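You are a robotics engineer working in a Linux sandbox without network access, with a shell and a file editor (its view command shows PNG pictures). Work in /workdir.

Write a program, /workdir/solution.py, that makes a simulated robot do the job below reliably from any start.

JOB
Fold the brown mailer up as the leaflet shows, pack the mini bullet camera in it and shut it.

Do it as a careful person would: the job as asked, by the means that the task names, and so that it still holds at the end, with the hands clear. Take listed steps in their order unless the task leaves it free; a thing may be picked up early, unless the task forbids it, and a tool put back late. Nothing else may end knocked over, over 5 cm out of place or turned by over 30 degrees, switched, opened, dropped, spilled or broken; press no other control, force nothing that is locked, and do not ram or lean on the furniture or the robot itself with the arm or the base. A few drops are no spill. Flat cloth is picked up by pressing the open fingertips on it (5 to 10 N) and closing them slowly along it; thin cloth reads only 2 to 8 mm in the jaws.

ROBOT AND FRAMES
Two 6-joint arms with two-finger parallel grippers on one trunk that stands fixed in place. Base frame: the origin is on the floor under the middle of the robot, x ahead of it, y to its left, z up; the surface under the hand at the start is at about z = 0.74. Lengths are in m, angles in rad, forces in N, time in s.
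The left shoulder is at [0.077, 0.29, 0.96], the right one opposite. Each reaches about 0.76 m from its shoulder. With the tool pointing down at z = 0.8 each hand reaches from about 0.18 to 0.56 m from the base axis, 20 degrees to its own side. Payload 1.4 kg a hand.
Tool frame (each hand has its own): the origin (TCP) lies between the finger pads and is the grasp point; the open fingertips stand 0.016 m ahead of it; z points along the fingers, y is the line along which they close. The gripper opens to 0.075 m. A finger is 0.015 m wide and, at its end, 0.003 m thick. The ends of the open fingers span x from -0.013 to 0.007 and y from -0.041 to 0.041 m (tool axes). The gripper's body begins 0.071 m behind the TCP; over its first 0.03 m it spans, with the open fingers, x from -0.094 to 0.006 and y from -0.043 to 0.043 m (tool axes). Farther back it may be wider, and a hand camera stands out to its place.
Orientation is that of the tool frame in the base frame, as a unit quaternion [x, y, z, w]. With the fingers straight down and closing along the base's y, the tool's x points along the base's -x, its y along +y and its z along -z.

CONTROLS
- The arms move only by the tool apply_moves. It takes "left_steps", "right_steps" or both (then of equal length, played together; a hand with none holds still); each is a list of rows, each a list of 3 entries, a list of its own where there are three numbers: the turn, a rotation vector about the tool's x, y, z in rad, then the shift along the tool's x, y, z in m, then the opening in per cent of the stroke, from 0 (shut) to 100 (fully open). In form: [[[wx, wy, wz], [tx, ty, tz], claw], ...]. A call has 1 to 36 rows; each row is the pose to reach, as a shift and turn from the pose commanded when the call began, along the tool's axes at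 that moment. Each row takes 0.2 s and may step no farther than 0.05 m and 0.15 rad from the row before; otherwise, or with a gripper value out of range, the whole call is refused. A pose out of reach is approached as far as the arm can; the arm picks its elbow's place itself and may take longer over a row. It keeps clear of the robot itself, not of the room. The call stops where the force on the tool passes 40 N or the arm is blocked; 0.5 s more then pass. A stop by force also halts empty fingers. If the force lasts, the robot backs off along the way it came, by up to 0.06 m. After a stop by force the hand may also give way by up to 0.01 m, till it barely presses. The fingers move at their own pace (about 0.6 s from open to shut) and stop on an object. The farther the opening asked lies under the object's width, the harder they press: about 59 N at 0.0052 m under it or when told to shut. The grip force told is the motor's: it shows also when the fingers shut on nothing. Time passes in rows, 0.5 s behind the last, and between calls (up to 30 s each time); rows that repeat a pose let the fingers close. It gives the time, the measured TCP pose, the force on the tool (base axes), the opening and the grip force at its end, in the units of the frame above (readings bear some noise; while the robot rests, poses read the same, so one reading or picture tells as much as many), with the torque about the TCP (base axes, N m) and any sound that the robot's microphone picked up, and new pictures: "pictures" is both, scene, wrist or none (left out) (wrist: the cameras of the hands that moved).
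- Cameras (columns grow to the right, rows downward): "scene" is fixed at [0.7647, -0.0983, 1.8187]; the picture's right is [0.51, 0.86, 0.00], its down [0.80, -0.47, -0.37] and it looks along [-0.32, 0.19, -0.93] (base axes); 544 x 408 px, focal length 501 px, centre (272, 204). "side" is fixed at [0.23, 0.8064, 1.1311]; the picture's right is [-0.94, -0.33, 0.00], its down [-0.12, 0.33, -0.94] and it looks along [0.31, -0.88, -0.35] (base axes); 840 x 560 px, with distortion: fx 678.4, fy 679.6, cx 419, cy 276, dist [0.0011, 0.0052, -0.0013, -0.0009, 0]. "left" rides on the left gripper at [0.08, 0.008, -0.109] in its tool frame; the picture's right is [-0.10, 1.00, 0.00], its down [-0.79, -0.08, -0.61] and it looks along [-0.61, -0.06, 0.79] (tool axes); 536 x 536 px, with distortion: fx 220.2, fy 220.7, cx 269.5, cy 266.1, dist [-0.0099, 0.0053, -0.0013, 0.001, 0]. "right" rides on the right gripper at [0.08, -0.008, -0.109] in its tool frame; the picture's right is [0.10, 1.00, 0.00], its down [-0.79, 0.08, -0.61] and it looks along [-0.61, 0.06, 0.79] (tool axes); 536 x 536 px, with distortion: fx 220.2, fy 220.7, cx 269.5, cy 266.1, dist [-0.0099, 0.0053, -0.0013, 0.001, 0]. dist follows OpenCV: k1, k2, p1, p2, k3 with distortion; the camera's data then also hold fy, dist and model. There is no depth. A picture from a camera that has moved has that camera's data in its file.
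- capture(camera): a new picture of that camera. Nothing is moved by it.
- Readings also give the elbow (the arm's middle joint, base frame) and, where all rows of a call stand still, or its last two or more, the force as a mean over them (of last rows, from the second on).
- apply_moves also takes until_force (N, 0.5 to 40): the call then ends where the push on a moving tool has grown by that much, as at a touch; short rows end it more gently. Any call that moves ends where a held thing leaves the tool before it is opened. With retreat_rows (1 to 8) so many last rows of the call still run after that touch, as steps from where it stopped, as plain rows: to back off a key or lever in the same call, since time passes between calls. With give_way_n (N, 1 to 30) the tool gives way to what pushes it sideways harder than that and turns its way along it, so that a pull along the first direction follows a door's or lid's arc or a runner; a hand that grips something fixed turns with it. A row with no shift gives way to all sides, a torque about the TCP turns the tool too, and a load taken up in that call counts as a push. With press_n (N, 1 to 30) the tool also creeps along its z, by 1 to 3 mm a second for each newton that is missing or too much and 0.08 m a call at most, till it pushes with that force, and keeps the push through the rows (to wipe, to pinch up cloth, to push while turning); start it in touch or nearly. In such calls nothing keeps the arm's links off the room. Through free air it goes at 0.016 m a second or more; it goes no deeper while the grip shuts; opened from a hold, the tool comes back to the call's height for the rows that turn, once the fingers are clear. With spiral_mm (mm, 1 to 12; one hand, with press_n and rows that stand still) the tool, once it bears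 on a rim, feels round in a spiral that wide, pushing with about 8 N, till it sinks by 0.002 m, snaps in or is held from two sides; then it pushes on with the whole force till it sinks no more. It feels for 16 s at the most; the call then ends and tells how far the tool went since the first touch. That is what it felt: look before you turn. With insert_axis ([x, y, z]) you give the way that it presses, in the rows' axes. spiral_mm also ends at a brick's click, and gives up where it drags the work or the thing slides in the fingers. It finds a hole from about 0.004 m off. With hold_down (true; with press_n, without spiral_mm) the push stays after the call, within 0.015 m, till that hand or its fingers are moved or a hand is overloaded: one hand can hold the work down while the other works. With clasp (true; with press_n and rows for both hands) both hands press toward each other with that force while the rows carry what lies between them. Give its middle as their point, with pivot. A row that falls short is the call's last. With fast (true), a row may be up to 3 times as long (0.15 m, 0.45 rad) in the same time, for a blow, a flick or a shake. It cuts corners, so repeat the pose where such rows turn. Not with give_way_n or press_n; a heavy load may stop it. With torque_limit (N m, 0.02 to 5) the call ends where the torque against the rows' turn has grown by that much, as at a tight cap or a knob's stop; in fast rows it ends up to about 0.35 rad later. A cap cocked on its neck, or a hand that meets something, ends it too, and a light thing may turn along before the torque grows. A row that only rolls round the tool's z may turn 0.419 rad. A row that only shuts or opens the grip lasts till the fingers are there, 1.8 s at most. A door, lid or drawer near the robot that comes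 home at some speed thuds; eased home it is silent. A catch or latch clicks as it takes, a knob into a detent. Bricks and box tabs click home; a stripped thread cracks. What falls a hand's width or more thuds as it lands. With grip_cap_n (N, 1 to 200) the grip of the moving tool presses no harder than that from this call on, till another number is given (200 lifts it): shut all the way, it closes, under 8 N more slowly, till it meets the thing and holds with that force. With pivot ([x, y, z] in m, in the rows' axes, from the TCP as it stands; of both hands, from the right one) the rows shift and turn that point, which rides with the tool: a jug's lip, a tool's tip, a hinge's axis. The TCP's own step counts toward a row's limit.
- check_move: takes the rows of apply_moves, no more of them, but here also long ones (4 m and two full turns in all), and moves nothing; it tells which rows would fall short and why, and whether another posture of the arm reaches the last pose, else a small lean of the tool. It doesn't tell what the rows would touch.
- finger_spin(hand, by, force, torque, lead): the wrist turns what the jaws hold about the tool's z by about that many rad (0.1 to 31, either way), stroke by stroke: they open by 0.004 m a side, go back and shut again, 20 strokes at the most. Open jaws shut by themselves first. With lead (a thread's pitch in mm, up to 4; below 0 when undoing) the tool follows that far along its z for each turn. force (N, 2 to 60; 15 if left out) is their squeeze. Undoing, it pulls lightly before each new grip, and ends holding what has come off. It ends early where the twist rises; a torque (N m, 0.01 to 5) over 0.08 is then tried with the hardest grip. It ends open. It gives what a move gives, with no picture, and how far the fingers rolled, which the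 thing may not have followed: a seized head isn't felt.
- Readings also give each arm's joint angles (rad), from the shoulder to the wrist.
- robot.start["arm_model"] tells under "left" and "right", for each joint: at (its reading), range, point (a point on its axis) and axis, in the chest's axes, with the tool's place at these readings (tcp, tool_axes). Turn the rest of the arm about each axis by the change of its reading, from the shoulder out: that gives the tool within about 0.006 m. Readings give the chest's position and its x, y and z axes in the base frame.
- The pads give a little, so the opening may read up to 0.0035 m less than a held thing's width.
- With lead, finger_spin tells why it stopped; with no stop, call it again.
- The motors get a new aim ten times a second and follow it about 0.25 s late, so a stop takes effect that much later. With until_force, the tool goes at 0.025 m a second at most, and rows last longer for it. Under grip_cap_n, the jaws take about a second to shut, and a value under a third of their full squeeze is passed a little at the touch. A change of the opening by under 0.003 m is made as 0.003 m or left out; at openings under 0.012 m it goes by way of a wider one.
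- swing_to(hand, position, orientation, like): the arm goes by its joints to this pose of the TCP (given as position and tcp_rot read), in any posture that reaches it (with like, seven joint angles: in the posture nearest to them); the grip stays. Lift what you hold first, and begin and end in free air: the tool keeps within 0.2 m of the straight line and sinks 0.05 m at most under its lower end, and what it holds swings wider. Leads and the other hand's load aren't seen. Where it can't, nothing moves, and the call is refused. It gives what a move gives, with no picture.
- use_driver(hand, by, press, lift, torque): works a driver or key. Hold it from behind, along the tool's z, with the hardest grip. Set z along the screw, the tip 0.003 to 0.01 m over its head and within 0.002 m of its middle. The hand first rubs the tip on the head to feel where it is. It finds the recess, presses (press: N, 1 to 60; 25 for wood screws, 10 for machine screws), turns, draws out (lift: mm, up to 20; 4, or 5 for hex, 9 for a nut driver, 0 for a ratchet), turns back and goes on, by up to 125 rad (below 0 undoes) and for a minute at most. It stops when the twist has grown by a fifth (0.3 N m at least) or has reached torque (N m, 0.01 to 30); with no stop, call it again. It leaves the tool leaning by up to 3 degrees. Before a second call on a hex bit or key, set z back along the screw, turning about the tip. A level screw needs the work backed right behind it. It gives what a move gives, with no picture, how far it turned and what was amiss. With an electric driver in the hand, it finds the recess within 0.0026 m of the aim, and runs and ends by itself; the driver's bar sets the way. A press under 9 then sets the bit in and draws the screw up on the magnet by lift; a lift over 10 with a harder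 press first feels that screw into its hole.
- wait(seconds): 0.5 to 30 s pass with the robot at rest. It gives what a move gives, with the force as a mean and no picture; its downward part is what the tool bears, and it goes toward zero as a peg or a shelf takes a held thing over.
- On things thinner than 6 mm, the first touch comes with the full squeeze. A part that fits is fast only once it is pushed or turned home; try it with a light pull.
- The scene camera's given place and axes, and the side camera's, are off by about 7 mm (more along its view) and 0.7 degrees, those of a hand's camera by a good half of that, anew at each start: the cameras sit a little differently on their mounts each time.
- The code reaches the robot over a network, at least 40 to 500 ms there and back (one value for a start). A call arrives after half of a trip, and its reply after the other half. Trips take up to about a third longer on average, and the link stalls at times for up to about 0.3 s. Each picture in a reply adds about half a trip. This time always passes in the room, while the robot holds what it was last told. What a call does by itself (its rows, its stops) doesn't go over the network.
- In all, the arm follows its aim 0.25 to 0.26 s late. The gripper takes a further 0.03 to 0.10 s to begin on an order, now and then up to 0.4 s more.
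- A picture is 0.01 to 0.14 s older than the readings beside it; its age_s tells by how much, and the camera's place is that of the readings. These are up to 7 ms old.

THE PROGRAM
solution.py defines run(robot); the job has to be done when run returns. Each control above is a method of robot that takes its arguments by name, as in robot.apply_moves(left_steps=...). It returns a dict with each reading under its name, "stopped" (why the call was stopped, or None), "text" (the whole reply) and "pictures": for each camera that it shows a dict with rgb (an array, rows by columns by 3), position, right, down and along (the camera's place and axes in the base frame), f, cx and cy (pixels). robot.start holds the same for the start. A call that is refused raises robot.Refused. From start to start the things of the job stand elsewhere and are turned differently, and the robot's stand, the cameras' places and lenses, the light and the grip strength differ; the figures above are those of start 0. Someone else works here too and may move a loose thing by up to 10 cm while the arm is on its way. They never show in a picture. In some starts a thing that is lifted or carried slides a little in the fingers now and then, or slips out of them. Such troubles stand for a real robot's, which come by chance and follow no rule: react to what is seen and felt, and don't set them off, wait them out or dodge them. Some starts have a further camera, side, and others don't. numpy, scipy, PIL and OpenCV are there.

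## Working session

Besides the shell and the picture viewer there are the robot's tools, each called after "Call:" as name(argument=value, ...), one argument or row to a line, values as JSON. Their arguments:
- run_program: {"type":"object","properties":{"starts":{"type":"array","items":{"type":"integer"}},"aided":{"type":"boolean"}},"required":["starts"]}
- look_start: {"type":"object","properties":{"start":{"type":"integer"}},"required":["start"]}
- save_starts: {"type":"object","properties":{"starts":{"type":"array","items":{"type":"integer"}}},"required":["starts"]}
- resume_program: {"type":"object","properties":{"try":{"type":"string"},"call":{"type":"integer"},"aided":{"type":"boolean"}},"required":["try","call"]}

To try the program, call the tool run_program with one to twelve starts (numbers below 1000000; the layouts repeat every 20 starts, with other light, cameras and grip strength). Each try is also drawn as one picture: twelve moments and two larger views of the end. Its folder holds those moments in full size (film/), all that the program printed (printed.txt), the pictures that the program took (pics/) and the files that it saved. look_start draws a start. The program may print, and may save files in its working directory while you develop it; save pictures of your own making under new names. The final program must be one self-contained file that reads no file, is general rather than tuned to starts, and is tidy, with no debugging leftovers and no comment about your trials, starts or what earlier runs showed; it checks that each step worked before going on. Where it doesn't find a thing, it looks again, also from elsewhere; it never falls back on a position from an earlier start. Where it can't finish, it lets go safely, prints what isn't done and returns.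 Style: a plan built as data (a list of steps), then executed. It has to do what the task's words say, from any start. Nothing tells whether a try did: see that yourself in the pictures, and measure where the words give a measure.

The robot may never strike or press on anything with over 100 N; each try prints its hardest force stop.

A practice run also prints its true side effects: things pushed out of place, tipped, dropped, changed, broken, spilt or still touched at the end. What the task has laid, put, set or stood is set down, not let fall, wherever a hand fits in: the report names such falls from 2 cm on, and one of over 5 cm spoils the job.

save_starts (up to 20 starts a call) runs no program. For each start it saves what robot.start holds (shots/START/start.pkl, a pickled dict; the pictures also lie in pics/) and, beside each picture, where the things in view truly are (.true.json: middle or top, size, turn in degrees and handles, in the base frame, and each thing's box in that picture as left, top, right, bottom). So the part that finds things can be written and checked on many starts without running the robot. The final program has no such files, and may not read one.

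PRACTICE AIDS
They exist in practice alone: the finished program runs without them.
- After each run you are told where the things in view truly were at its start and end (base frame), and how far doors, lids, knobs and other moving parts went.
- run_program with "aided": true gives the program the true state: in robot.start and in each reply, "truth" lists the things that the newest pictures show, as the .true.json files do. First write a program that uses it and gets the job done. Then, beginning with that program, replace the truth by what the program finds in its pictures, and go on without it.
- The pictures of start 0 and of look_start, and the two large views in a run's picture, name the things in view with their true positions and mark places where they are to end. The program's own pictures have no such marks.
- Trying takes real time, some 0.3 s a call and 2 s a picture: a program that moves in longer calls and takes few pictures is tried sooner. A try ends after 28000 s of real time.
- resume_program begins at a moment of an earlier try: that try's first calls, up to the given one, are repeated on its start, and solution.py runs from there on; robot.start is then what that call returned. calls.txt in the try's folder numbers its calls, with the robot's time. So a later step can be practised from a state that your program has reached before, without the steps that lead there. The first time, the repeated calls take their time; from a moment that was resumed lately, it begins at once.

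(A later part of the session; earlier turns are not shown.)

```bash
cd /workdir && cat src/b_sight.py
```

```text
# ---------------------------------------------------------------- seeing

CREASES = list(PANELS)[1:]
ITEM = np.array([42.0, 92.0, 42.0])     # the bullet camera, lying along its y
BROWNER = 0.29          # log(red / blue) of the card over that of the table
FINGER_END = np.array([5.0, 2.2, 15.0])     # what a hand's camera sees of a shut fingertip
UNKNOWNS = {'mailer': (100, 100, 30), **dict.fromkeys(CREASES, (0.5,)),
            **{f'{side} joints': (1, 1, 2, 3, 2, 2) for side in SIDES},
            **dict.fromkeys(SIDES, (2.5, 2.5, 5.5, 0.3, 0.3, 0.3)), **dict.fromkeys(('scene', 'side'), (5, 5, 11, 0.5, 0.5, 0.5))}
SLOTS = {name: slice(end - len(doubts), end) for (name, doubts), end in zip(UNKNOWNS.items(), np.cumsum([*map(len, UNKNOWNS.values())]))}


def lineage(name):
    return [name] + lineage(PANELS[name].parent) if name else []


def unit(vectors):
    return vectors / np.linalg.norm(vectors, axis=-1, keepdims=True)


class Slabs:
    """The panels as convex solids on the flat blank, with points along their edges."""

    def __init__(self, spacing=6.0):
        planes, edges = [], []
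        up = np.array([0.0, 0.0, 1.0])
        for number, panel in enumerate(PANELS.values()):
            corners = np.c_[panel.outline, np.zeros(len(panel.outline))]
            own = [(*up, -CARD), (*-up, 0)]
            for first, last in zip(corners, np.roll(corners, -1, axis=0)):
                along, count = unit(last - first), round(np.linalg.norm(last - first) / spacing)
                outward = np.cross(along, up)
                outward *= np.sign(outward @ (first - corners.mean(axis=0)))
                own.append((*outward, -outward @ first))
                for part, (height, face) in product((np.arange(count) + 0.5) / max(count, 1), ((CARD, up), (0, -up))):
                    point = first + part * (last - first) + height * up
                    if point[0] > -111 or abs(point[1]) > 13:       # not in the thumb notch
                        edges.append((number, point, along, outward, face))
            planes.append(own + own[:1] * (10 - len(own)))
        self.planes = np.array(planes)
        self.panel, self.points, self.along, self.outward, self.face = map(np.array, zip(*edges))

    def first_hit(self, frames, eye, points):
        """Where the rays from the eye through these points first meet card, in parts of the way to each point."""
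        planes = (self.planes @ np.linalg.inv(frames)).astype(np.float32)
        height = (planes @ np.r_[eye, 1]).astype(np.float32)[..., None]
        slope = planes[..., :3] @ (points - eye).T.astype(np.float32) + 1e-9
        crossing = -height / slope
        enter, leave = np.where(slope < 0, crossing, 0).max(axis=1), np.where(slope > 0, crossing, np.inf).min(axis=1)
        return np.where(enter < leave, enter, np.inf).min(axis=0)


SLABS = Slabs()
MOVED_BY = np.array([[name not in CREASES or name in lineage(panel) for name, doubts in UNKNOWNS.items() for _ in doubts] for panel in PANELS])


class Belief:
    """What is known of the mailer, the joints' offsets and the cameras' seats, with its covariance."""

    def __init__(self, values=None, covariance=None):
        doubts = np.concatenate(list(UNKNOWNS.values()))
        self.values = np.zeros(len(doubts)) if values is None else values.copy()
        self.covariance = np.diag(doubts ** 2) if covariance is None else covariance.copy()

    def __getitem__(self, name):
        return self.values[SLOTS[name]]

    def changed(self, name, value):
        other = Belief(self.values, self.covariance)
        other.values[SLOTS[name]] = value
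        return other

    def loosen(self, name, doubt):
        self.covariance[SLOTS[name], SLOTS[name]] += np.eye(len(self[name])) * np.square(doubt)

    def doubt(self, name):
        return np.sqrt(np.diag(self.covariance)[SLOTS[name]])

    @property
    def mailer(self):
        x, y, yaw = self['mailer']
        return Mailer(shift(x, y, TABLE_Z) @ turn(z=yaw), {'floor': 0.0, **{name: self[name][0] for name in CREASES}})

    def arm_joints(self, side, reading):
        return backward(side, read_tool(reading, side)) + np.radians(self[f'{side} joints'])


def spin(point, axis):
    """The twist of one degree about a line."""
    return np.radians(np.r_[axis, np.cross(point, axis)])


@dataclass
class Edges:
    """Points on the edges that a camera should see."""
    panel: np.ndarray
    points: np.ndarray
    pixels: np.ndarray
    normals: np.ndarray     # in the picture, away from the panel
    outer: np.ndarray       # True where no card lies behind


class View:
    def __init__(self, name, reading):
        picture = reading['pictures'][name]
        self.name, self.reading = name, reading
        self.focal = np.array([picture['f'], picture.get('fy', picture['f'])])
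        self.centre = np.array([picture['cx'], picture['cy']])
        self.said = rigid(np.multiply(picture['position'], 1000), np.c_[picture['right'], picture['down'], picture['along']])
        matrix = np.vstack([np.c_[np.diag(self.focal), self.centre], (0, 0, 1)])
        rgb = cv2.undistort(picture['rgb'], matrix, np.array(picture.get('dist', np.zeros(5)), float))
        rgb = cv2.GaussianBlur(rgb.astype(np.float32), (0, 0), 0.7) + 8
        self.light = np.log(rgb.mean(axis=2))
        self.brown = np.log(rgb[..., 0] / rgb[..., 2])
        self.light -= np.percentile(self.light, 85)
        self.brown = (self.brown - np.percentile(self.brown[self.light > -0.25], 15)) / BROWNER
        dark = (self.light < -0.65) & (cv2.blur(self.brown, (3, 3)) < 0.35)
        self.blind = cv2.dilate(cv2.morphologyEx(dark.astype(np.uint8), cv2.MORPH_OPEN, np.ones((4, 4))), np.ones((7, 7))).astype(np.float32)
        self.blind[:4] = self.blind[-4:] = self.blind[:, :4] = self.blind[:, -4:] = 1

    def frame(self, belief):
        seat = self.said @ shift(*belief[self.name][:3]) @ turn(*belief[self.name][3:])
        if self.name not in SIDES:
            return seat
        return chain(self.name, belief.arm_joints(self.name, self.reading))[0] @ inverse(read_tool(self.reading, self.name)) @ seat

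    def project(self, frame, points):
        own = place(inverse(frame), points)
        return own[..., :2] / np.maximum(own[..., 2:], 1) * self.focal + self.centre

    @staticmethod
    def sample(layer, pixels, outside=0.0):
        flat = pixels.reshape(len(pixels), -1, 2).astype(np.float32)
        return cv2.remap(layer, flat, None, cv2.INTER_LINEAR, borderValue=outside).reshape(pixels.shape[:-1])

    def behind_arms(self, belief, eye, points):
        arms = np.vstack([balls(side, Aim(chain(side, belief.arm_joints(side, self.reading))[0])) for side in SIDES if side != self.name])
        toward, rays = arms[:, :3] - eye, unit(points - eye)
        depth = rays @ toward.T
        near = (toward ** 2).sum(axis=1) - depth ** 2 < arms[:, 3] ** 2
        return np.any(near & (depth > 0) & (depth < np.linalg.norm(points - eye, axis=1)[:, None]), axis=1)

    def edges(self, belief):
        frame, mailer = self.frame(belief), belief.mailer
        eye, frames = frame[:3, 3], np.array([mailer.carried(name) for name in PANELS])
        axes = frames[SLABS.panel, :3, :3]
        points, along, outward, face = (np.einsum('nij,nj->ni', axes, part) for part in (SLABS.points, SLABS.along, SLABS.outward, SLABS.face))
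        points += frames[SLABS.panel, :3, 3]
        sight, pixels = unit(points - eye), self.project(frame, points)
        rim = ((outward * sight).sum(axis=1) * (face * sight).sum(axis=1) < 0) & (self.sample(self.blind, pixels, 1) < 0.5)
        rim &= (np.abs((along * sight).sum(axis=1)) < 0.95) & ~self.behind_arms(belief, eye, points)
        panel, points, pixels, along, sight, away = (part[rim] for part in (SLABS.panel, points, pixels, along, sight, outward + face))
        across = unit(np.cross(along, sight))
        across *= np.sign((across * away).sum(axis=1))[:, None]
        beyond = (SLABS.first_hit(frames, eye, points + 2.5 * across) - 1) * np.linalg.norm(points - eye, axis=1)
        normals = unit(self.project(frame, points + along) - pixels)[:, ::-1] * (1, -1)
        normals *= np.sign((normals * (self.project(frame, points + across) - pixels)).sum(axis=1))[:, None]
        return Edges(*(part[beyond > 9] for part in (panel, points, pixels, normals, np.isinf(beyond))))

    def contrasts(self, edges, reach):
        """How much the picture looks like each edge (0 to 1), every half pixel across it."""
        steps = np.arange(-2 * reach - 3, 2 * reach + 4) / 2
        tangents = edges.normals[:, ::-1] * (1, -1)
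        grid = edges.pixels[:, None, None] + steps[:, None, None] * edges.normals[:, None, None] + np.array([[-1.5], [0], [1.5]]) * tangents[:, None, None]
        brown, light, blind = (self.sample(layer, grid).mean(axis=2) for layer in (self.brown, self.light, self.blind))
        strength = np.where(edges.outer[:, None], (brown[:, :-6] - brown[:, 6:]) / 0.5, np.abs(light[:, :-6] - light[:, 6:]) / 0.16)
        return steps[3:-3], np.tanh(np.maximum(strength, 0)) * (blind[:, 3:-3] < 0.5)

    def twists(self, belief):
        """How each unknown moves the card as seen from this camera."""
        mailer, frame = belief.mailer, self.frame(belief)
        twists = np.zeros((len(belief.values), 6))
        twists[SLOTS['mailer']] = [(0, 0, 0, 1, 0, 0), (0, 0, 0, 0, 1, 0), spin(mailer.frame[:3, 3], (0, 0, 1))]
        for name in CREASES:
            crease = mailer.crease(name)
            twists[SLOTS[name]] = spin(crease[:3, 3], -crease[:3, 1])
        twists[SLOTS[self.name]] = [(0, 0, 0, *-axis) for axis in frame[:3, :3].T] + [spin(frame[:3, 3], -axis) for axis in frame[:3, :3].T]
        if self.name in SIDES:
            _, points, axes = chain(self.name, belief.arm_joints(self.name, self.reading))
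            twists[SLOTS[f'{self.name} joints']] = [spin(point, -axis) for point, axis in zip(points, axes)]
        return twists

    def slopes(self, belief, points, normals):
        """How far points move along their normals in the picture, for each unknown; and the pixels to a mm there."""
        frame = self.frame(belief)
        own = place(inverse(frame), points)
        scaled = normals * self.focal / own[:, 2:]
        gradient = np.c_[scaled, -(scaled * own[:, :2]).sum(axis=1) / own[:, 2]] @ frame[:3, :3].T
        return np.c_[np.cross(points, gradient), gradient] @ self.twists(belief).T, self.focal[0] / own[:, 2]

    def matches(self, belief, reach):
        """The edges that are found near where they should be: slopes and misses in units of their noise, and weights."""
        edges = self.edges(belief)
        if not len(edges.points):
            return np.zeros((0, len(belief.values))), np.zeros(0), np.zeros(0)
        slopes, scale = self.slopes(belief, edges.points, edges.normals)
        width = 1.5 + reach * scale[:, None]
        steps, contrast = self.contrasts(edges, int(min(width.max(), 50)) + 1)
        peaks = np.pad((contrast[:, 1:-1] >= contrast[:, :-2]) & (contrast[:, 1:-1] > contrast[:, 2:]), ((0, 0), (1, 1)))
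        merit = contrast * peaks * np.maximum(1 - (steps / width) ** 2, 0)
        best, rows = merit.argmax(axis=1), np.arange(len(merit))
        found = merit[rows, best] > 0.3
        noise = np.hypot(0.5, scale * np.hypot(0.6, reach / 5))
        weights = np.where(edges.outer, 0.25, 0.1) * np.minimum(scale * 2, 1) * contrast[rows, best]
        return (slopes * MOVED_BY[edges.panel] / noise[:, None])[found], (steps[best] / noise)[found], weights[found]

    def marks(self, belief, slack=1.5):
        """For each edge point that should show, how well it does (-0.5 to 0.5)."""
        edges = self.edges(belief)
        if not len(edges.points):
            return edges, np.zeros(0)
        width = 1 + slack * self.focal[0] / place(inverse(self.frame(belief)), edges.points)[:, 2:]
        steps, contrast = self.contrasts(edges, int(min(width.max(), 20)) + 1)
        return edges, (contrast * (np.abs(steps) <= width)).max(axis=1) - 0.5


def refine(prior, belief, views, reaches=(10, 6, 4, 2.5, 2.5)):
    """Fits the belief to the pictures, looking for each edge within so many mm, round by round."""
    known = np.linalg.inv(prior.covariance)
    for reach in reaches:
        slopes, misses, weights = (np.concatenate(part) for part in zip(*(view.matches(belief, reach) for view in views)))
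        step = np.zeros(len(known))
        for _ in range(6):
            weighted = slopes.T * (weights / (1 + ((misses - slopes @ step) / 1.5) ** 2))
            information = known + weighted @ slopes
            step = np.linalg.solve(information, weighted @ misses + known @ (prior.values - belief.values))
        belief = Belief(belief.values + step, np.linalg.inv(information))
    return belief


def agreement(belief, views, slack=1.5):
    """The sum of all marks, and the part of the outline that shows where it should."""
    seen = [view.marks(belief, slack) for view in views]
    outline = np.concatenate([marks[edges.outer] for edges, marks in seen])
    return sum(marks.sum() for _, marks in seen), (outline > 0).sum() / (len(outline) + 10)


def scan(belief, views, name, expected, doubt):
    """Tries a crease at every angle that it may have."""
    def merit(angle):
        return agreement(belief.changed(name, angle), views, 3)[0] - 2 * np.log1p(((angle - expected) / doubt) ** 2)

    return belief.changed(name, max([belief[name][0], *np.arange(max(expected - 6 * doubt, -12), min(expected + 4 * doubt, 135), 6)], key=merit))


def search(belief, views, span, turning):
    """Tries the mailer all over the table, within `span` of where it was, for brown inside its outline and none outside."""
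    mailer = belief.mailer
    frames = np.array([mailer.carried(name) for name in PANELS])
    grid = np.array([*product(np.arange(-150, 310, 20.0), np.arange(-250, 251, 20.0), [CARD / 2])])
    inside = np.vstack([place(frame, grid[np.all(grid @ planes[:, :3].T + planes[:, 3] < 0, axis=1)]) for frame, planes in zip(frames, SLABS.planes)])
    ground = place(mailer.frame, grid)
    ground = ground[np.linalg.norm(ground[:, None, :2] - inside[:, :2], axis=2).min(axis=1) < 55]
    steps = np.arange(-span, span + 1, max(span / 16, 5))
    shifts, yaws = np.array([*product(steps, steps, [0])]), np.arange(-turning, turning + 1, 5)
    merit = np.zeros((len(yaws), len(shifts)))
    for view in views:
        frame = view.frame(belief)
        outside = ground[np.isinf(SLABS.first_hit(frames, frame[:3, 3], ground))]
        points, signs = np.vstack([inside, outside]), np.r_[np.ones(len(inside)), -np.ones(len(outside))]
        card = cv2.GaussianBlur(np.clip(view.brown - 0.55, -0.4, 0.4) * (1 - view.blind), (0, 0), 1.5)
        for row, yaw in zip(merit, yaws):
            turned = place(mailer.frame @ turn(z=yaw) @ inverse(mailer.frame), points)
            row += view.sample(card, view.project(frame, turned + shifts[:, None])) @ signs
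    yaw, best = np.unravel_index(merit.argmax(), merit.shape)
    return belief.changed('mailer', belief['mailer'] + (*shifts[best, :2], yaws[yaw]))


def seat_camera(belief, view):
    """Learns how a hand's camera sits from where it sees the open fingertips."""
    tool = chain(view.name, belief.arm_joints(view.name, view.reading))[0]
    tips = place(tool, [(FINGER_END + (0, view.reading[f'{view.name}_width'] * 500, 0)) * (1, s, 1) for s in (-1, 1)])
    misses, zoom, half = [], 4, 18
    for pixel in view.project(view.frame(belief), tips):
        patch = np.exp(view.sample(view.light, pixel - half + np.mgrid[:2 * half * zoom, :2 * half * zoom].T / zoom))
        dark, bright = np.percentile(patch, (6, 60))
        count, blobs = cv2.connectedComponents((patch < (dark + bright) / 2).astype(np.uint8))
        rows, columns = np.nonzero(blobs == 1 + np.bincount(blobs[-1], minlength=max(count, 2))[1:].argmax())
        if bright < 1.6 * dark or not len(rows) or rows.min() < zoom:
            raise Trouble(f'the {view.name} fingertips do not stand out')
        end = rows < rows.min() + 2 * zoom
        misses += [columns[end].mean() / zoom - half, rows[end].mean() / zoom - half]
    slopes = np.zeros((4, len(belief.values)))
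    slopes[:, SLOTS[view.name]] = view.slopes(belief, np.repeat(tips, 2, axis=0), np.tile(np.eye(2), (2, 1)))[0][:, SLOTS[view.name]]
    gain = belief.covariance @ slopes.T @ np.linalg.inv(slopes @ belief.covariance @ slopes.T + 0.5 ** 2 * np.eye(4))
    return Belief(belief.values + gain @ misses, belief.covariance - gain @ slopes @ belief.covariance)


def spot_item(belief, view, middle, span):
    """The frame of the most camera-like white bar within `span` of a place, and how clearly it stands out (0 to 1)."""
    cell, frame = 3.0, view.frame(belief)
    steps = np.arange(-span - 75, span + 75, cell)
    points = np.stack([*np.meshgrid(middle[0] + steps, middle[1] + steps), np.full((len(steps),) * 2, TABLE_Z + 27)], axis=-1)
    pixels = view.project(frame, points)
    white = np.clip((0.05 - view.sample(view.brown, pixels)) / 0.35, 0, 1) * np.clip((view.sample(view.light, pixels, -2) + 0.9) / 0.4, 0, 1)
    white *= ~view.behind_arms(belief, frame[:3, 3], points.reshape(-1, 3)).reshape(white.shape)
    x, y = np.meshgrid(*[np.arange(-24, 25) * cell] * 2)
    best = (-1.0, None)
    for yaw in range(0, 180, 4):
        beyond = np.maximum(np.abs(x * cos(yaw) + y * sin(yaw)) - ITEM[0] / 2, np.abs(y * cos(yaw) - x * sin(yaw)) - ITEM[1] / 2)
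        core, ring = np.clip(-beyond / 8, 0, 1), (beyond > 3) & (beyond < 16)
        merit = cv2.filter2D(white, -1, core / core.sum() - 1.5 * ring / ring.sum())[25:-25, 25:-25]
        row, column = np.unravel_index(merit.argmax(), merit.shape)
        if merit[row, column] > best[0]:
            best = merit[row, column], shift(*points[row + 25, column + 25, :2], TABLE_Z) @ turn(z=yaw)
    return best[::-1]


def fit(prior, start, views, bent, reaches):
    """Refines a belief; creases that were bent, or whose edges do not show, are tried at other angles too."""
    belief = refine(prior, start, views, reaches)
    seen = [view.marks(belief) for view in views]
    panels, marks = np.concatenate([edges.panel for edges, _ in seen]), np.concatenate([marks for _, marks in seen])
    odd = [name for number, name in enumerate(PANELS) if number and marks[panels == number].sum() < -2]
    prior = Belief(prior.values, prior.covariance)
    for name in CREASES:
        if name in odd and name not in bent:
            prior.loosen(name, 8)
        if name in odd or name in bent:
            belief = scan(belief, views, name, prior[name][0], prior.doubt(name)[0])
    return refine(prior, belief, views, (5, 3.5, 2.5, 2.5))


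class Eyes:
    """Keeps the belief up to date."""

    def __init__(self, robot):
        self.robot = robot
        self.belief = Belief().changed('mailer', (340, 150, 0))
        self.fixed = [name for name in ('scene', 'side') if name in robot.start['pictures']]
        self.views = {}

    def take(self, names):
        self.views = {name: View(name, self.robot.capture(camera=name)) for name in names}
        return list(self.views.values())

    def find_blank(self, name, span, turning):
        """The first sight of the flat blank in a camera, which also tells how that camera is off."""
        views = self.take([name])
        prior = seat_camera(self.belief, views[0]) if name in SIDES else self.belief
        belief = refine(prior, search(prior, views, span, turning), views, (20, 12, 7, 4, 2.5, 2.5))
        if agreement(belief, views)[1] < 0.7:
            raise Trouble(f'the {name} camera does not show the blank')
        self.belief = belief

    def expect(self, name, value, doubt):
        self.belief = self.belief.changed(name, value)
        self.belief.loosen(name, doubt)

    def look(self, names, slid, bent):
        """Looks at the mailer, which may have slid by about so many mm, and whose creases in `bent` should now have these angles."""
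        views = self.take(names)
        self.belief.loosen('mailer', (slid, slid, slid / 2))
        for name in CREASES:
            self.expect(name, bent.get(name, self.belief[name]), 15 if name in bent else 1.5)
        for side in SIDES:
            self.belief.loosen(f'{side} joints', (0.15, 0.15, 0.2, 0.4, 0.4, 0.4))
        prior = self.belief
        belief = fit(prior, prior, views, bent, (6 + slid, 4 + slid / 2, 4))
        if agreement(belief, views)[1] < 0.82:
            prior.loosen('mailer', (100, 100, 30))
            others = [fit(prior, search(prior, views, span, turning), views, bent, (12, 7, 4)) for span, turning in ((40, 15), (130, 35))]
            belief = max([belief] + others, key=lambda other: agreement(other, views)[0])
        if agreement(belief, views)[1] < 0.6:
            raise Trouble('the mailer is not seen clearly')
        self.belief = belief

    def item(self, middle, span):
        """The bullet camera in the latest pictures, or None."""
        found = [spot_item(self.belief, view, middle, span) for view in self.views.values() if view.name != 'side']
        frame, merit = max(found, key=lambda pair: pair[1])
        return frame if merit > 0.5 else None
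```

```bash
cd /workdir && cat src/d_steps.py
```

```text
# ---------------------------------------------------------------- the hands' ways

FINGER = 3.0        # the thickness of a fingertip
CAP = 10
BLADE = np.vstack([np.linspace((tip, y, 16), (root, 2 * y, -71), 40) for tip, root in [(5, 6), (-9, -60)] for y in (-FINGER, FINGER)])


def stance(lean=0.0, tilt=0.0, roll=90.0, azimuth=0.0):
    """The hand leans toward the azimuth and tilts to the right of it; with a roll of +-90 its jaws close along the azimuth."""
    return turn(z=azimuth) @ turn(y=lean) @ turn(x=tilt) @ turn(z=roll)


def steps_between(first, last, step):
    return np.linspace(first, last, int(np.ceil(abs(last - first) / step)) + 1)


def pinch_ways(mailer, name, along, flip, lean, dip, tilt=0.0, press=23.0):
    """Bends a flap up with one hand: one fingertip stands behind the crease, the other takes the edge, and the hand rolls."""
    crease, length, angle = mailer.crease(name), PANELS[name].length, mailer.angles[name]
    inset = min(STROKE - 7 - length * cos(angle), 28)
    level = -dip if length * sin(angle) < 6 else 2

    def pinch(roll, width, push=0.0, lift=0.0):
        return aim(crease, (-inset, along, CARD / 2 + lift), stance(-roll, tilt, 90 * flip), width, flip, (0, 0, -push))

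    depth = length * sin(angle - max(level, -2)) - inset * sin(level)
    rolling = []
    for roll in [*np.arange(level, 4, 0.8), *steps_between(4, lean, 3)]:
        slope = np.degrees(np.arcsin(min((depth + inset * sin(roll)) / length, 0.8)))
        rolling.append(pinch(roll, length * cos(slope) + inset * cos(roll), press - max(roll, 0) / 6).opened(0))
    return {'above': [pinch(level, STROKE, lift=20 + length * sin(angle))],
            'land': [pinch(level, STROKE, press)],
            'shut': rolling[:1], 'roll': rolling[1:], 'unroll': [pinch(lean / 2, STROKE, 14)],
            'leave': [pinch(0, STROKE, 4), pinch(0, STROKE, lift=length + 10)]}


@dataclass
class Grip:
    """How a hand holds a panel by its edge: where its fingertips are, and how it is tilted in the panel's plane."""
    side: str
    panel: str
    out: float
    along: float = 0.0
    tilt: float = 0.0
    flip: int = 1

    def on(self, mailer, width=0.0, press=0.0, moment=np.zeros(3)):
        face = mailer.face(self.panel)
        return aim(face, (self.out, self.along, 0), stance(90, self.tilt, 90 * self.flip), width,
                   force=face[2, :3] * -press, moment=moment @ face[:3, :3])


def bearing(state, name, out, along, attitude, push=0.0, width=0.0, finger=0):
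    """A finger bears on a flap's outer face, its tip behind the point (out, along); `attitude` is in the mailer's frame."""
    face = state.face(name)
    point = place(inverse(state.frame) @ face, (out, along, 0))
    tool = aim(state.frame, point, attitude, width, finger).tool
    blade = place(inverse(face) @ tool, BLADE * (1, 0.5 if finger else 1, 1) + (0, finger * (width + FINGER) / 2, 0))
    low, high = PANELS[name].bounds
    over = np.all((blade[:, :2] > low) & (blade[:, :2] < high), axis=1)
    tool = shift(*-face[:3, 2] * (blade[over, 2].max() + CARD / 2)) @ tool
    tool = shift(z=max(0, TABLE_Z + 6 - place(tool, TIP)[2])) @ tool
    force = face[:3, 2] * push
    return Aim(tool, width, force, np.cross(tool[:3, :3] @ (TIP + (0, finger * width / 2, 0)), force))


def floor_ways(mailer, side, u=15.0, v=45.0, tilt=30.0, lean=0.0, press=25.0):
    """The shut fingers press the floor down, from the hand's own side."""
    s = SIDES[side]

    def at(push=0.0):
        return aim(mailer.frame, (u, s * v, CARD), stance(lean, -s * tilt, -90 * s), force=(0, 0, -push))

    return {'above': [at().moved(z=70).drawn_back(20)], 'land': [at(press)], 'leave': [at(), at().moved(z=70).drawn_back(30)]}


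def raise_ways(mailer, station, final, angle, tilt, flip):
    """Raises the back wall by its left ear: the mailer slides to its station, then the ear straightens as the wall comes over."""
    name = 'left back ear'
    grip = Grip('left', name, 27, -4, tilt, flip)

    def at(wall, part=1.0):
        state = mailer.toward(station, part).folded({'back wall': wall, name: np.interp(wall, (36, 92), (angle, 0))})
        return grip.on(state, press=wall / 15, moment=-state.crease('back wall')[:3, 1] * 1.5 * mailer.spring('back wall', wall))

    sliding = [at(np.interp(part, (0, 1), (mailer.angles['back wall'], 36)), part) for part in np.linspace(0, 1, 7)]
    upright = mailer.toward(station, 1).folded({'back wall': 77, name: 16})
    easing = [grip.on(upright.folded({'back wall': wall, name: (118 - wall) / 3}), press=wall / 30) for wall in (118, 104, 90, 78)]
    easing += [grip.on(upright.toward(final, part)) for part in (0.5, 1)]
    reach, opened = Aim(sliding[0].tool, 64), Aim(easing[-1].tool, 30)
    return {'above': [reach.moved(z=50)], 'reach': [reach], 'shut': sliding[:1], 'slide': sliding[1:],
            'rise': [at(wall) for wall in steps_between(42, 104, 6)], 'over': [at(wall) for wall in steps_between(110, 130, 7)],
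            'ease': easing, 'open': [opened], 'leave': [opened.drawn_back(45), opened.drawn_back(45).moved(-90, 50, 15)]}


def front_wall_ways(mailer, side, along=48, tilt=22):
    """Pushes the lifted front wall up and over, and presses it down so far that it stays upright."""
    name, s = 'front wall', SIDES[side]

    def at(angle, push=True):
        attitude = stance(np.interp(angle, (30, 70, 130), (-27, -12, -5)), -s * tilt, -90 * s)
        state = mailer.folded({name: angle})
        goal = bearing(state, name, np.interp(angle, (25, 60), (47, 41)), -s * along, attitude)
        force = state.face(name)[:3, 2] * max(mailer.spring(name, angle), 0) / 46 - (0, 0, np.interp(angle, (130, 158), (0, 14)))
        return goal.pushing(force * push)

    first, outward = at(mailer.angles[name]), mailer.crease(name)[:3, 0]
    last = at(88, False).moved(*14 * outward)
    return {'above': [first.moved(*12 * outward + (0, 0, 40))], 'reach': [first.moved(*12 * outward), first.moved(*3 * outward)],
            'sweep': [at(angle) for angle in steps_between(mailer.angles[name], 158, 7)[1:]],
            'leave': [at(angle, False) for angle in (145, 130, 115, 100)] + [last, last.moved(z=45)]}


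def nudge_ways(mailer, side, angle):
    """Pushes the front wall to an angle near its own, from the inside or from the outside."""
    s = SIDES[side]
    inward = 1 if angle > mailer.angles['front wall'] else -1

    def at(wall, clear=0.0):
        face = mailer.folded({'front wall': wall}).face('front wall')
        u, _, z = place(inverse(mailer.frame) @ face, (52, 0, 0))
        return aim(mailer.frame, (u - inward * (6 + clear), s * 45, z - 10), stance(-8, -s * 22, -90 * s))

    first = at(mailer.angles['front wall'], 14)
    return {'above': [first.moved(z=45)], 'reach': [first], 'sweep': [at(angle).pushing(mailer.frame[:3, 0] * 3 * inward)],
            'leave': [first, first.moved(z=45)]}


EAR_STANCE = {'back': ((-12, -28, -28), (42, 36, 5), (0, 0, 0)), 'front': ((-12, -5, 0), (30, 34, 30), (90, 90, 90))}


def ear_ways(mailer, side, wall, most=157):
    """Sweeps an ear round to the inner face of its wall, pushing low so that the wall stays where it is."""
    name, s, back = f'{side} {wall} ear', SIDES[side], 1 if wall == 'back' else -1

    def at(angle, push=True):
        force = push * max(mailer.spring(name, angle), 0) / 30
        lean, tilt, roll = (np.interp(angle, (0, 60, 150), keys) for keys in EAR_STANCE[wall])
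        height = np.interp(angle, (40, 110), (8 if wall == 'back' else -4, -7))
        return bearing(mailer.folded({name: angle}), name, 36, -s * back * height, stance(lean, -s * tilt, -s * roll), force)

    first, last = at(mailer.angles[name]), at(75, False)
    behind = first.moved(*-15 * mailer.face(name)[:3, 2])
    clear = last.moved(*mailer.frame[:3, 1] * s * 12)
    return {'above': [behind.drawn_back(70)], 'reach': [behind, first],
            'sweep': [at(angle) for angle in steps_between(mailer.angles[name], most, 10)[1:]],
            'leave': [at(angle, False) for angle in (135, 115, 95)] + [clear, clear.drawn_back(60)]}


def tipped(mailer, side, angle):
    """The mailer, tipped about the edge of its floor on that side."""
    s = SIDES[side]
    return Mailer(mailer.frame @ shift(y=s * 93) @ turn(x=-s * angle) @ shift(y=-s * 93), mailer.angles)


def upright_ways(mailer, side, press=20.0):
    """Takes a folded back ear and presses it down on the floor, which holds the mailer and keeps its back wall upright."""
    name, s = f'{side} back ear', SIDES[side]
    grip = Grip(side, name, 28, -s * 2, s * 48, -s)
    reach = grip.on(mailer, 36)
    walls = steps_between(mailer.angles['back wall'], 91, 8)
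    states = [mailer.folded({'back wall': wall, name: ear}) for wall, ear in zip(walls, np.linspace(mailer.angles[name], 86, len(walls)))]
    rising = [grip.on(state, press=push) for state, push in zip(states, np.linspace(3, press, len(walls)))]
    opened = grip.on(states[-1], 30)
    return {"above": [reach.drawn_back(45)], "reach": [reach], "shut": rising[:1], 'rise': rising[1:],
            'tip': [grip.on(tipped(states[-1], side, 9), press=8)], 'level': rising[-1:],
            'ease': [grip.on(states[-1].folded({'back wall': 85}), press=7)],
            'open': [opened], 'leave': [opened.drawn_back(60)]}


def steady_ways(mailer, side, press=10.0, u=-18.0, lean=-43.0, z=26.0):
    """Takes the mailer by a finished side."""
    s = SIDES[side]

    def at(state, width=0.0, push=0.0):
        return aim(state.frame, (u, s * 90, z), stance(lean, 0, 0), width, force=(0, 0, -push))

    reach = at(mailer, 40)
    above = reach.drawn_back(30).moved(z=35)
    return {'above': [above], 'reach': [reach], 'shut': [at(mailer)], 'rise': [at(mailer, push=press)],
            'tip': [at(tipped(mailer, side, 9), push=press / 2)], 'level': [at(mailer, push=press)], 'ease': [at(mailer, push=press)],
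            'open': [at(mailer), reach], 'leave': [above]}


def roll_ways(mailer, side, u=-8.0):
    """Lifts a side by its inner wall and rolls it over the ears; the jaws open round it on the way and squeeze it home."""
    s = SIDES[side]
    names = [f'{side} {part}' for part in ('outer wall', 'wall top', 'inner wall')]
    rest = [mailer.angles[name] for name in names]

    def at(angles, out, lean, tilt, width, push):
        state = mailer.folded(dict(zip(names, np.maximum(angles, rest))))
        return bearing(state, names[2], out, -s * u, stance(-lean, -s * tilt, 0), push, width, -s)

    keys = np.array(ROLL)
    path = [at(key[:3], *key[3:]) for key in keys]
    outward = s * mailer.frame[:3, 1]
    first = path[0]
    opened = Aim(path[-1].tool, 34)
    return {'above': [first.moved(*40 * outward + (0, 0, 40))], 'reach': [first.moved(*40 * outward), first],
            'sweep': path[1:-4], 'squeeze': path[-4:], 'open': [opened], 'leave': [opened.drawn_back(70)]}


ROLL = [  # the three creases; where the finger bears; lean, tilt, opening; push
    (12, 6, 6, 35, 5, 42, 0, 0), (24, 7, 7, 36, 8, 42, 0, 1), (36, 7, 7, 37, 11, 42, 0, 1), (48, 7, 7, 37, 14, 40, 0, 1),
    (60, 7, 7, 37, 18, 38, 0, 1), (72, 7, 7, 36, 22, 36, 0, 1), (84, 7, 7, 35, 26, 34, 0, 1), (92, 10, 10, 34, 30, 32, 10, 2),
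    (92, 28, 12, 35, 32, 32, 35, 2), (92, 46, 12, 36, 32, 30, 56, 2), (92, 64, 12, 37, 32, 28, 58, 2), (91, 82, 12, 38, 32, 24, 56, 2),
    (90, 92, 24, 40, 32, 18, 50, 2), (90, 92, 42, 44, 32, 12, 42, 2), (90, 92, 58, 49, 32, 6, 33, 2),
    (90, 90, 70, 51, 32, 2, 26, 2), (90, 90, 84, 50, 32, 0, 14, 0)]


def seat_ways(mailer, side, press):
    """Presses on a rolled side's inner edge, which drives its tabs into the floor's slots."""
    goal = aim(mailer.frame, (0, SIDES[side] * 85, 63), stance(-36, -5 * SIDES[side], -90 * SIDES[side]), force=(0, 0, -press))
    return {'above': [goal.moved(z=30)], 'land': [goal], 'leave': [goal.moved(), goal.moved(z=30).drawn_back(20)]}


def item_ways(frame, tilt, flip, lean, opening=70.0, lift=25.0):
    """Takes or leaves the camera, which lies along the frame's y; the hand tilts along it."""
    def at(width, up=0.0):
        attitude = stance(lean, tilt, 90 * flip)
        return aim(frame, place(attitude, (0, 0, -12)) + (0, 0, ITEM[2] / 2 + up), attitude, width)

    return {'above': [at(opening, 85)], 'reach': [at(opening)], 'shut': [at(0)], 'lifted': [at(0, lift)]}


def wing_ways(mailer, side, height=45.0, tilt=67.0, flip=-1):
    """Sweeps a wing round with one finger while the other opens behind the lid, and squeezes it flat."""
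    name, s = f'{side} lid wing', SIDES[side]
    lid = mailer.angles['back wall'] + mailer.angles['lid'] - 90

    def at(angle, width, push=True):
        force = push * max(mailer.spring(name, angle), 0) / 33
        giving = np.interp(angle - mailer.angles[name], (0, 15), (0, 12)) * max(cos(angle), 0) * push
        state = mailer.folded({name: angle, 'lid': mailer.angles['lid'] + giving})
        return bearing(state, name, np.interp(angle, (100, 150), (40, 33)), s * (50 - height), stance(-lid, -s * tilt, 90 * s * flip), force, width, s * flip)

    def width(angle):
        return np.interp(angle, (20, 70, 110, 130, 150, 166), (0, 60, 60, 46, 28, 11))

    first = at(mailer.angles[name], width(mailer.angles[name]))
    behind = first.moved(*-16 * mailer.face(name)[:3, 2])
    last = at(105, 56, False)
    outward = s * 50 * mailer.frame[:3, 1]
    return {'above': [behind.moved(*outward)], 'reach': [behind, first],
            'sweep': [at(angle, width(angle)) for angle in steps_between(mailer.angles[name], 135, 10)[1:]],
            'squeeze': [at(angle, width(angle), False) for angle in (150, 166)],
            'leave': [at(135, 44, False), last, last.moved(*outward)]}


def tuck_ways(mailer, most=110.0, lid=-30.0, along=40.0, tilt=-50.0, flip=1):
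    """Takes the tuck flap by its edge and bends it forward while the lid is drawn back."""
    name = 'tuck flap'
    grip = Grip('left', name, 28, along, tilt, flip)

    def at(angle, lean, width=0.0, bend=True):
        state = mailer.folded({name: angle, 'lid': lean})
        return grip.on(state, width, moment=-state.crease(name)[:3, 1] * mailer.spring(name, angle) * bend)

    angles = steps_between(mailer.angles[name], most, 8)
    lids = np.linspace(mailer.angles['lid'], lid, len(angles))
    reach, last = at(angles[0], lids[0], 44, False), at(KEPT * (most - ELASTIC), lid / 4, 40, False)
    return {'above': [reach.drawn_back(45)], 'reach': [reach], 'shut': [at(angles[0], lids[0])],
            'bend': [at(*pair) for pair in zip(angles, lids)], 'ease': [last.opened(0)], 'open': [last], 'leave': [last.drawn_back(45)]}


def rim_ways(mailer, side, press=20.0, u=8.0, tilt=22.0, lean=-8.0):
    """Holds the mailer down by the top of a side wall, beside the lid's wing."""
    s = SIDES[side]
    goal = aim(mailer.frame, (u, s * 91, 62), stance(lean, -s * tilt, 0), 7, force=(0, -s * press / 8, -press))
    beside = goal.moved(*s * 25 * mailer.frame[:3, 1] + (0, 0, 22))
    return {'above': [beside], 'land': [goal], 'leave': [goal.moved(), beside]}


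CLOSE = [  # the lid's and the tuck flap's angles; how far below the ridge the two fingers bear; the hand's tilt
    (8, 68, 37, 20, 36), (18, 76, 37, 21, 30), (28, 82, 37, 22, 22), (35, 90, 37, 24, 14), (39, 102, 37, 28, 6), (42, 114, 37, 32, 0),
    (44, 126, 36, 35, 0), (47, 137, 35, 36, 0), (55, 137, 35, 38, 0), (63, 134, 35, 41, 0), (71, 126, 33, 43, 0)]


def close_ways(mailer, along=30.0, flip=-1, press=8.0):
    """The jaws pinch the ridge between lid and tuck flap and take it down till the flap is inside; the far finger presses the lid home."""
    def state(lid, tuck):
        return mailer.folded({'lid': lid + 90 - mailer.angles['back wall'], 'tuck flap': tuck})

    def on(state, name, out):
        return place(inverse(mailer.frame) @ state.face(name), (out, along, -CARD / 2))

    def pinch(lid, tuck, near, far, tilt):
        near, far = on(state(lid, tuck), 'tuck flap', near), on(state(lid, tuck), 'lid', PANELS['lid'].length - far)
        du, _, dz = far - near
        spare = np.interp(tuck, (90, 114), (8, 0))
        push = (np.interp(tuck, (85, 110), (0, 2)), 0, -2)
        return aim(mailer.frame, near + (0, 0, 7 * sin(tilt)), stance(-max(atan(dz, du), 0), -tilt, 90 * flip), np.hypot(du, dz) + spare, flip, push)

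    def lower(lid, lean, width, push=3.0):
        return aim(mailer.frame, on(state(lid, 90), 'lid', 64), stance(lean, 0, 90 * flip), width, -flip, (0, 0, -push))

    first = pinch(mailer.angles['back wall'] + mailer.angles['lid'] - 90, mailer.angles['tuck flap'], 37, 12, 40)
    return {'above': [first.moved(z=25)], 'reach': [first], 'sweep': [pinch(*key) for key in CLOSE],
            'lower': [lower(75, -20, 46), lower(78, -5, 70), lower(90, -3, 70)],
            'press': [lower(90, -3, 70, press)], 'leave': [lower(90, -3, 70).moved(z=50)]}


def carry_states(mailer, station, limit=np.inf):
    """The mailer on its way to another place, never farther out than `limit`."""
    distance, angle = gap(mailer.frame, mailer.toward(station, 1).frame)
    states = [mailer.toward(station, part) for part in steps_between(0, 1, 1 / max(distance / 30, angle / 8, 1))]
    return [Mailer(shift(x=min(0, limit - state.corners()[:, 0].max())) @ state.frame, state.angles) for state in states]


def drag_ways(mailer, station, angle, tilt, flip):
    """Takes the lifted left back ear and draws the blank to a station by it, which bends the ear upright."""
    name = 'left back ear'
    grip = Grip('left', name, (4 + 20 * cos(angle)) / sin(angle), 6, tilt, flip)
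    taken = mailer.folded({name: max(angle, mailer.angles[name])})
    reach, outward = grip.on(taken, 40), taken.crease(name)[:3, 0] * 35
    states = carry_states(taken, station, mailer.corners()[:, 0].max() + 5)
    bends = np.linspace(taken.angles[name], 98, len(states))
    opened = grip.on(states[-1].folded({name: 65}), 50)
    return {'above': [reach.moved(*outward + (0, 0, 45))], 'reach': [reach.moved(*outward), reach], 'shut': [grip.on(taken, press=1)],
            'carry': [grip.on(state.folded({name: bend}), press=3) for state, bend in zip(states, bends)],
            'leave': [opened, opened.drawn_back(70)]}
```

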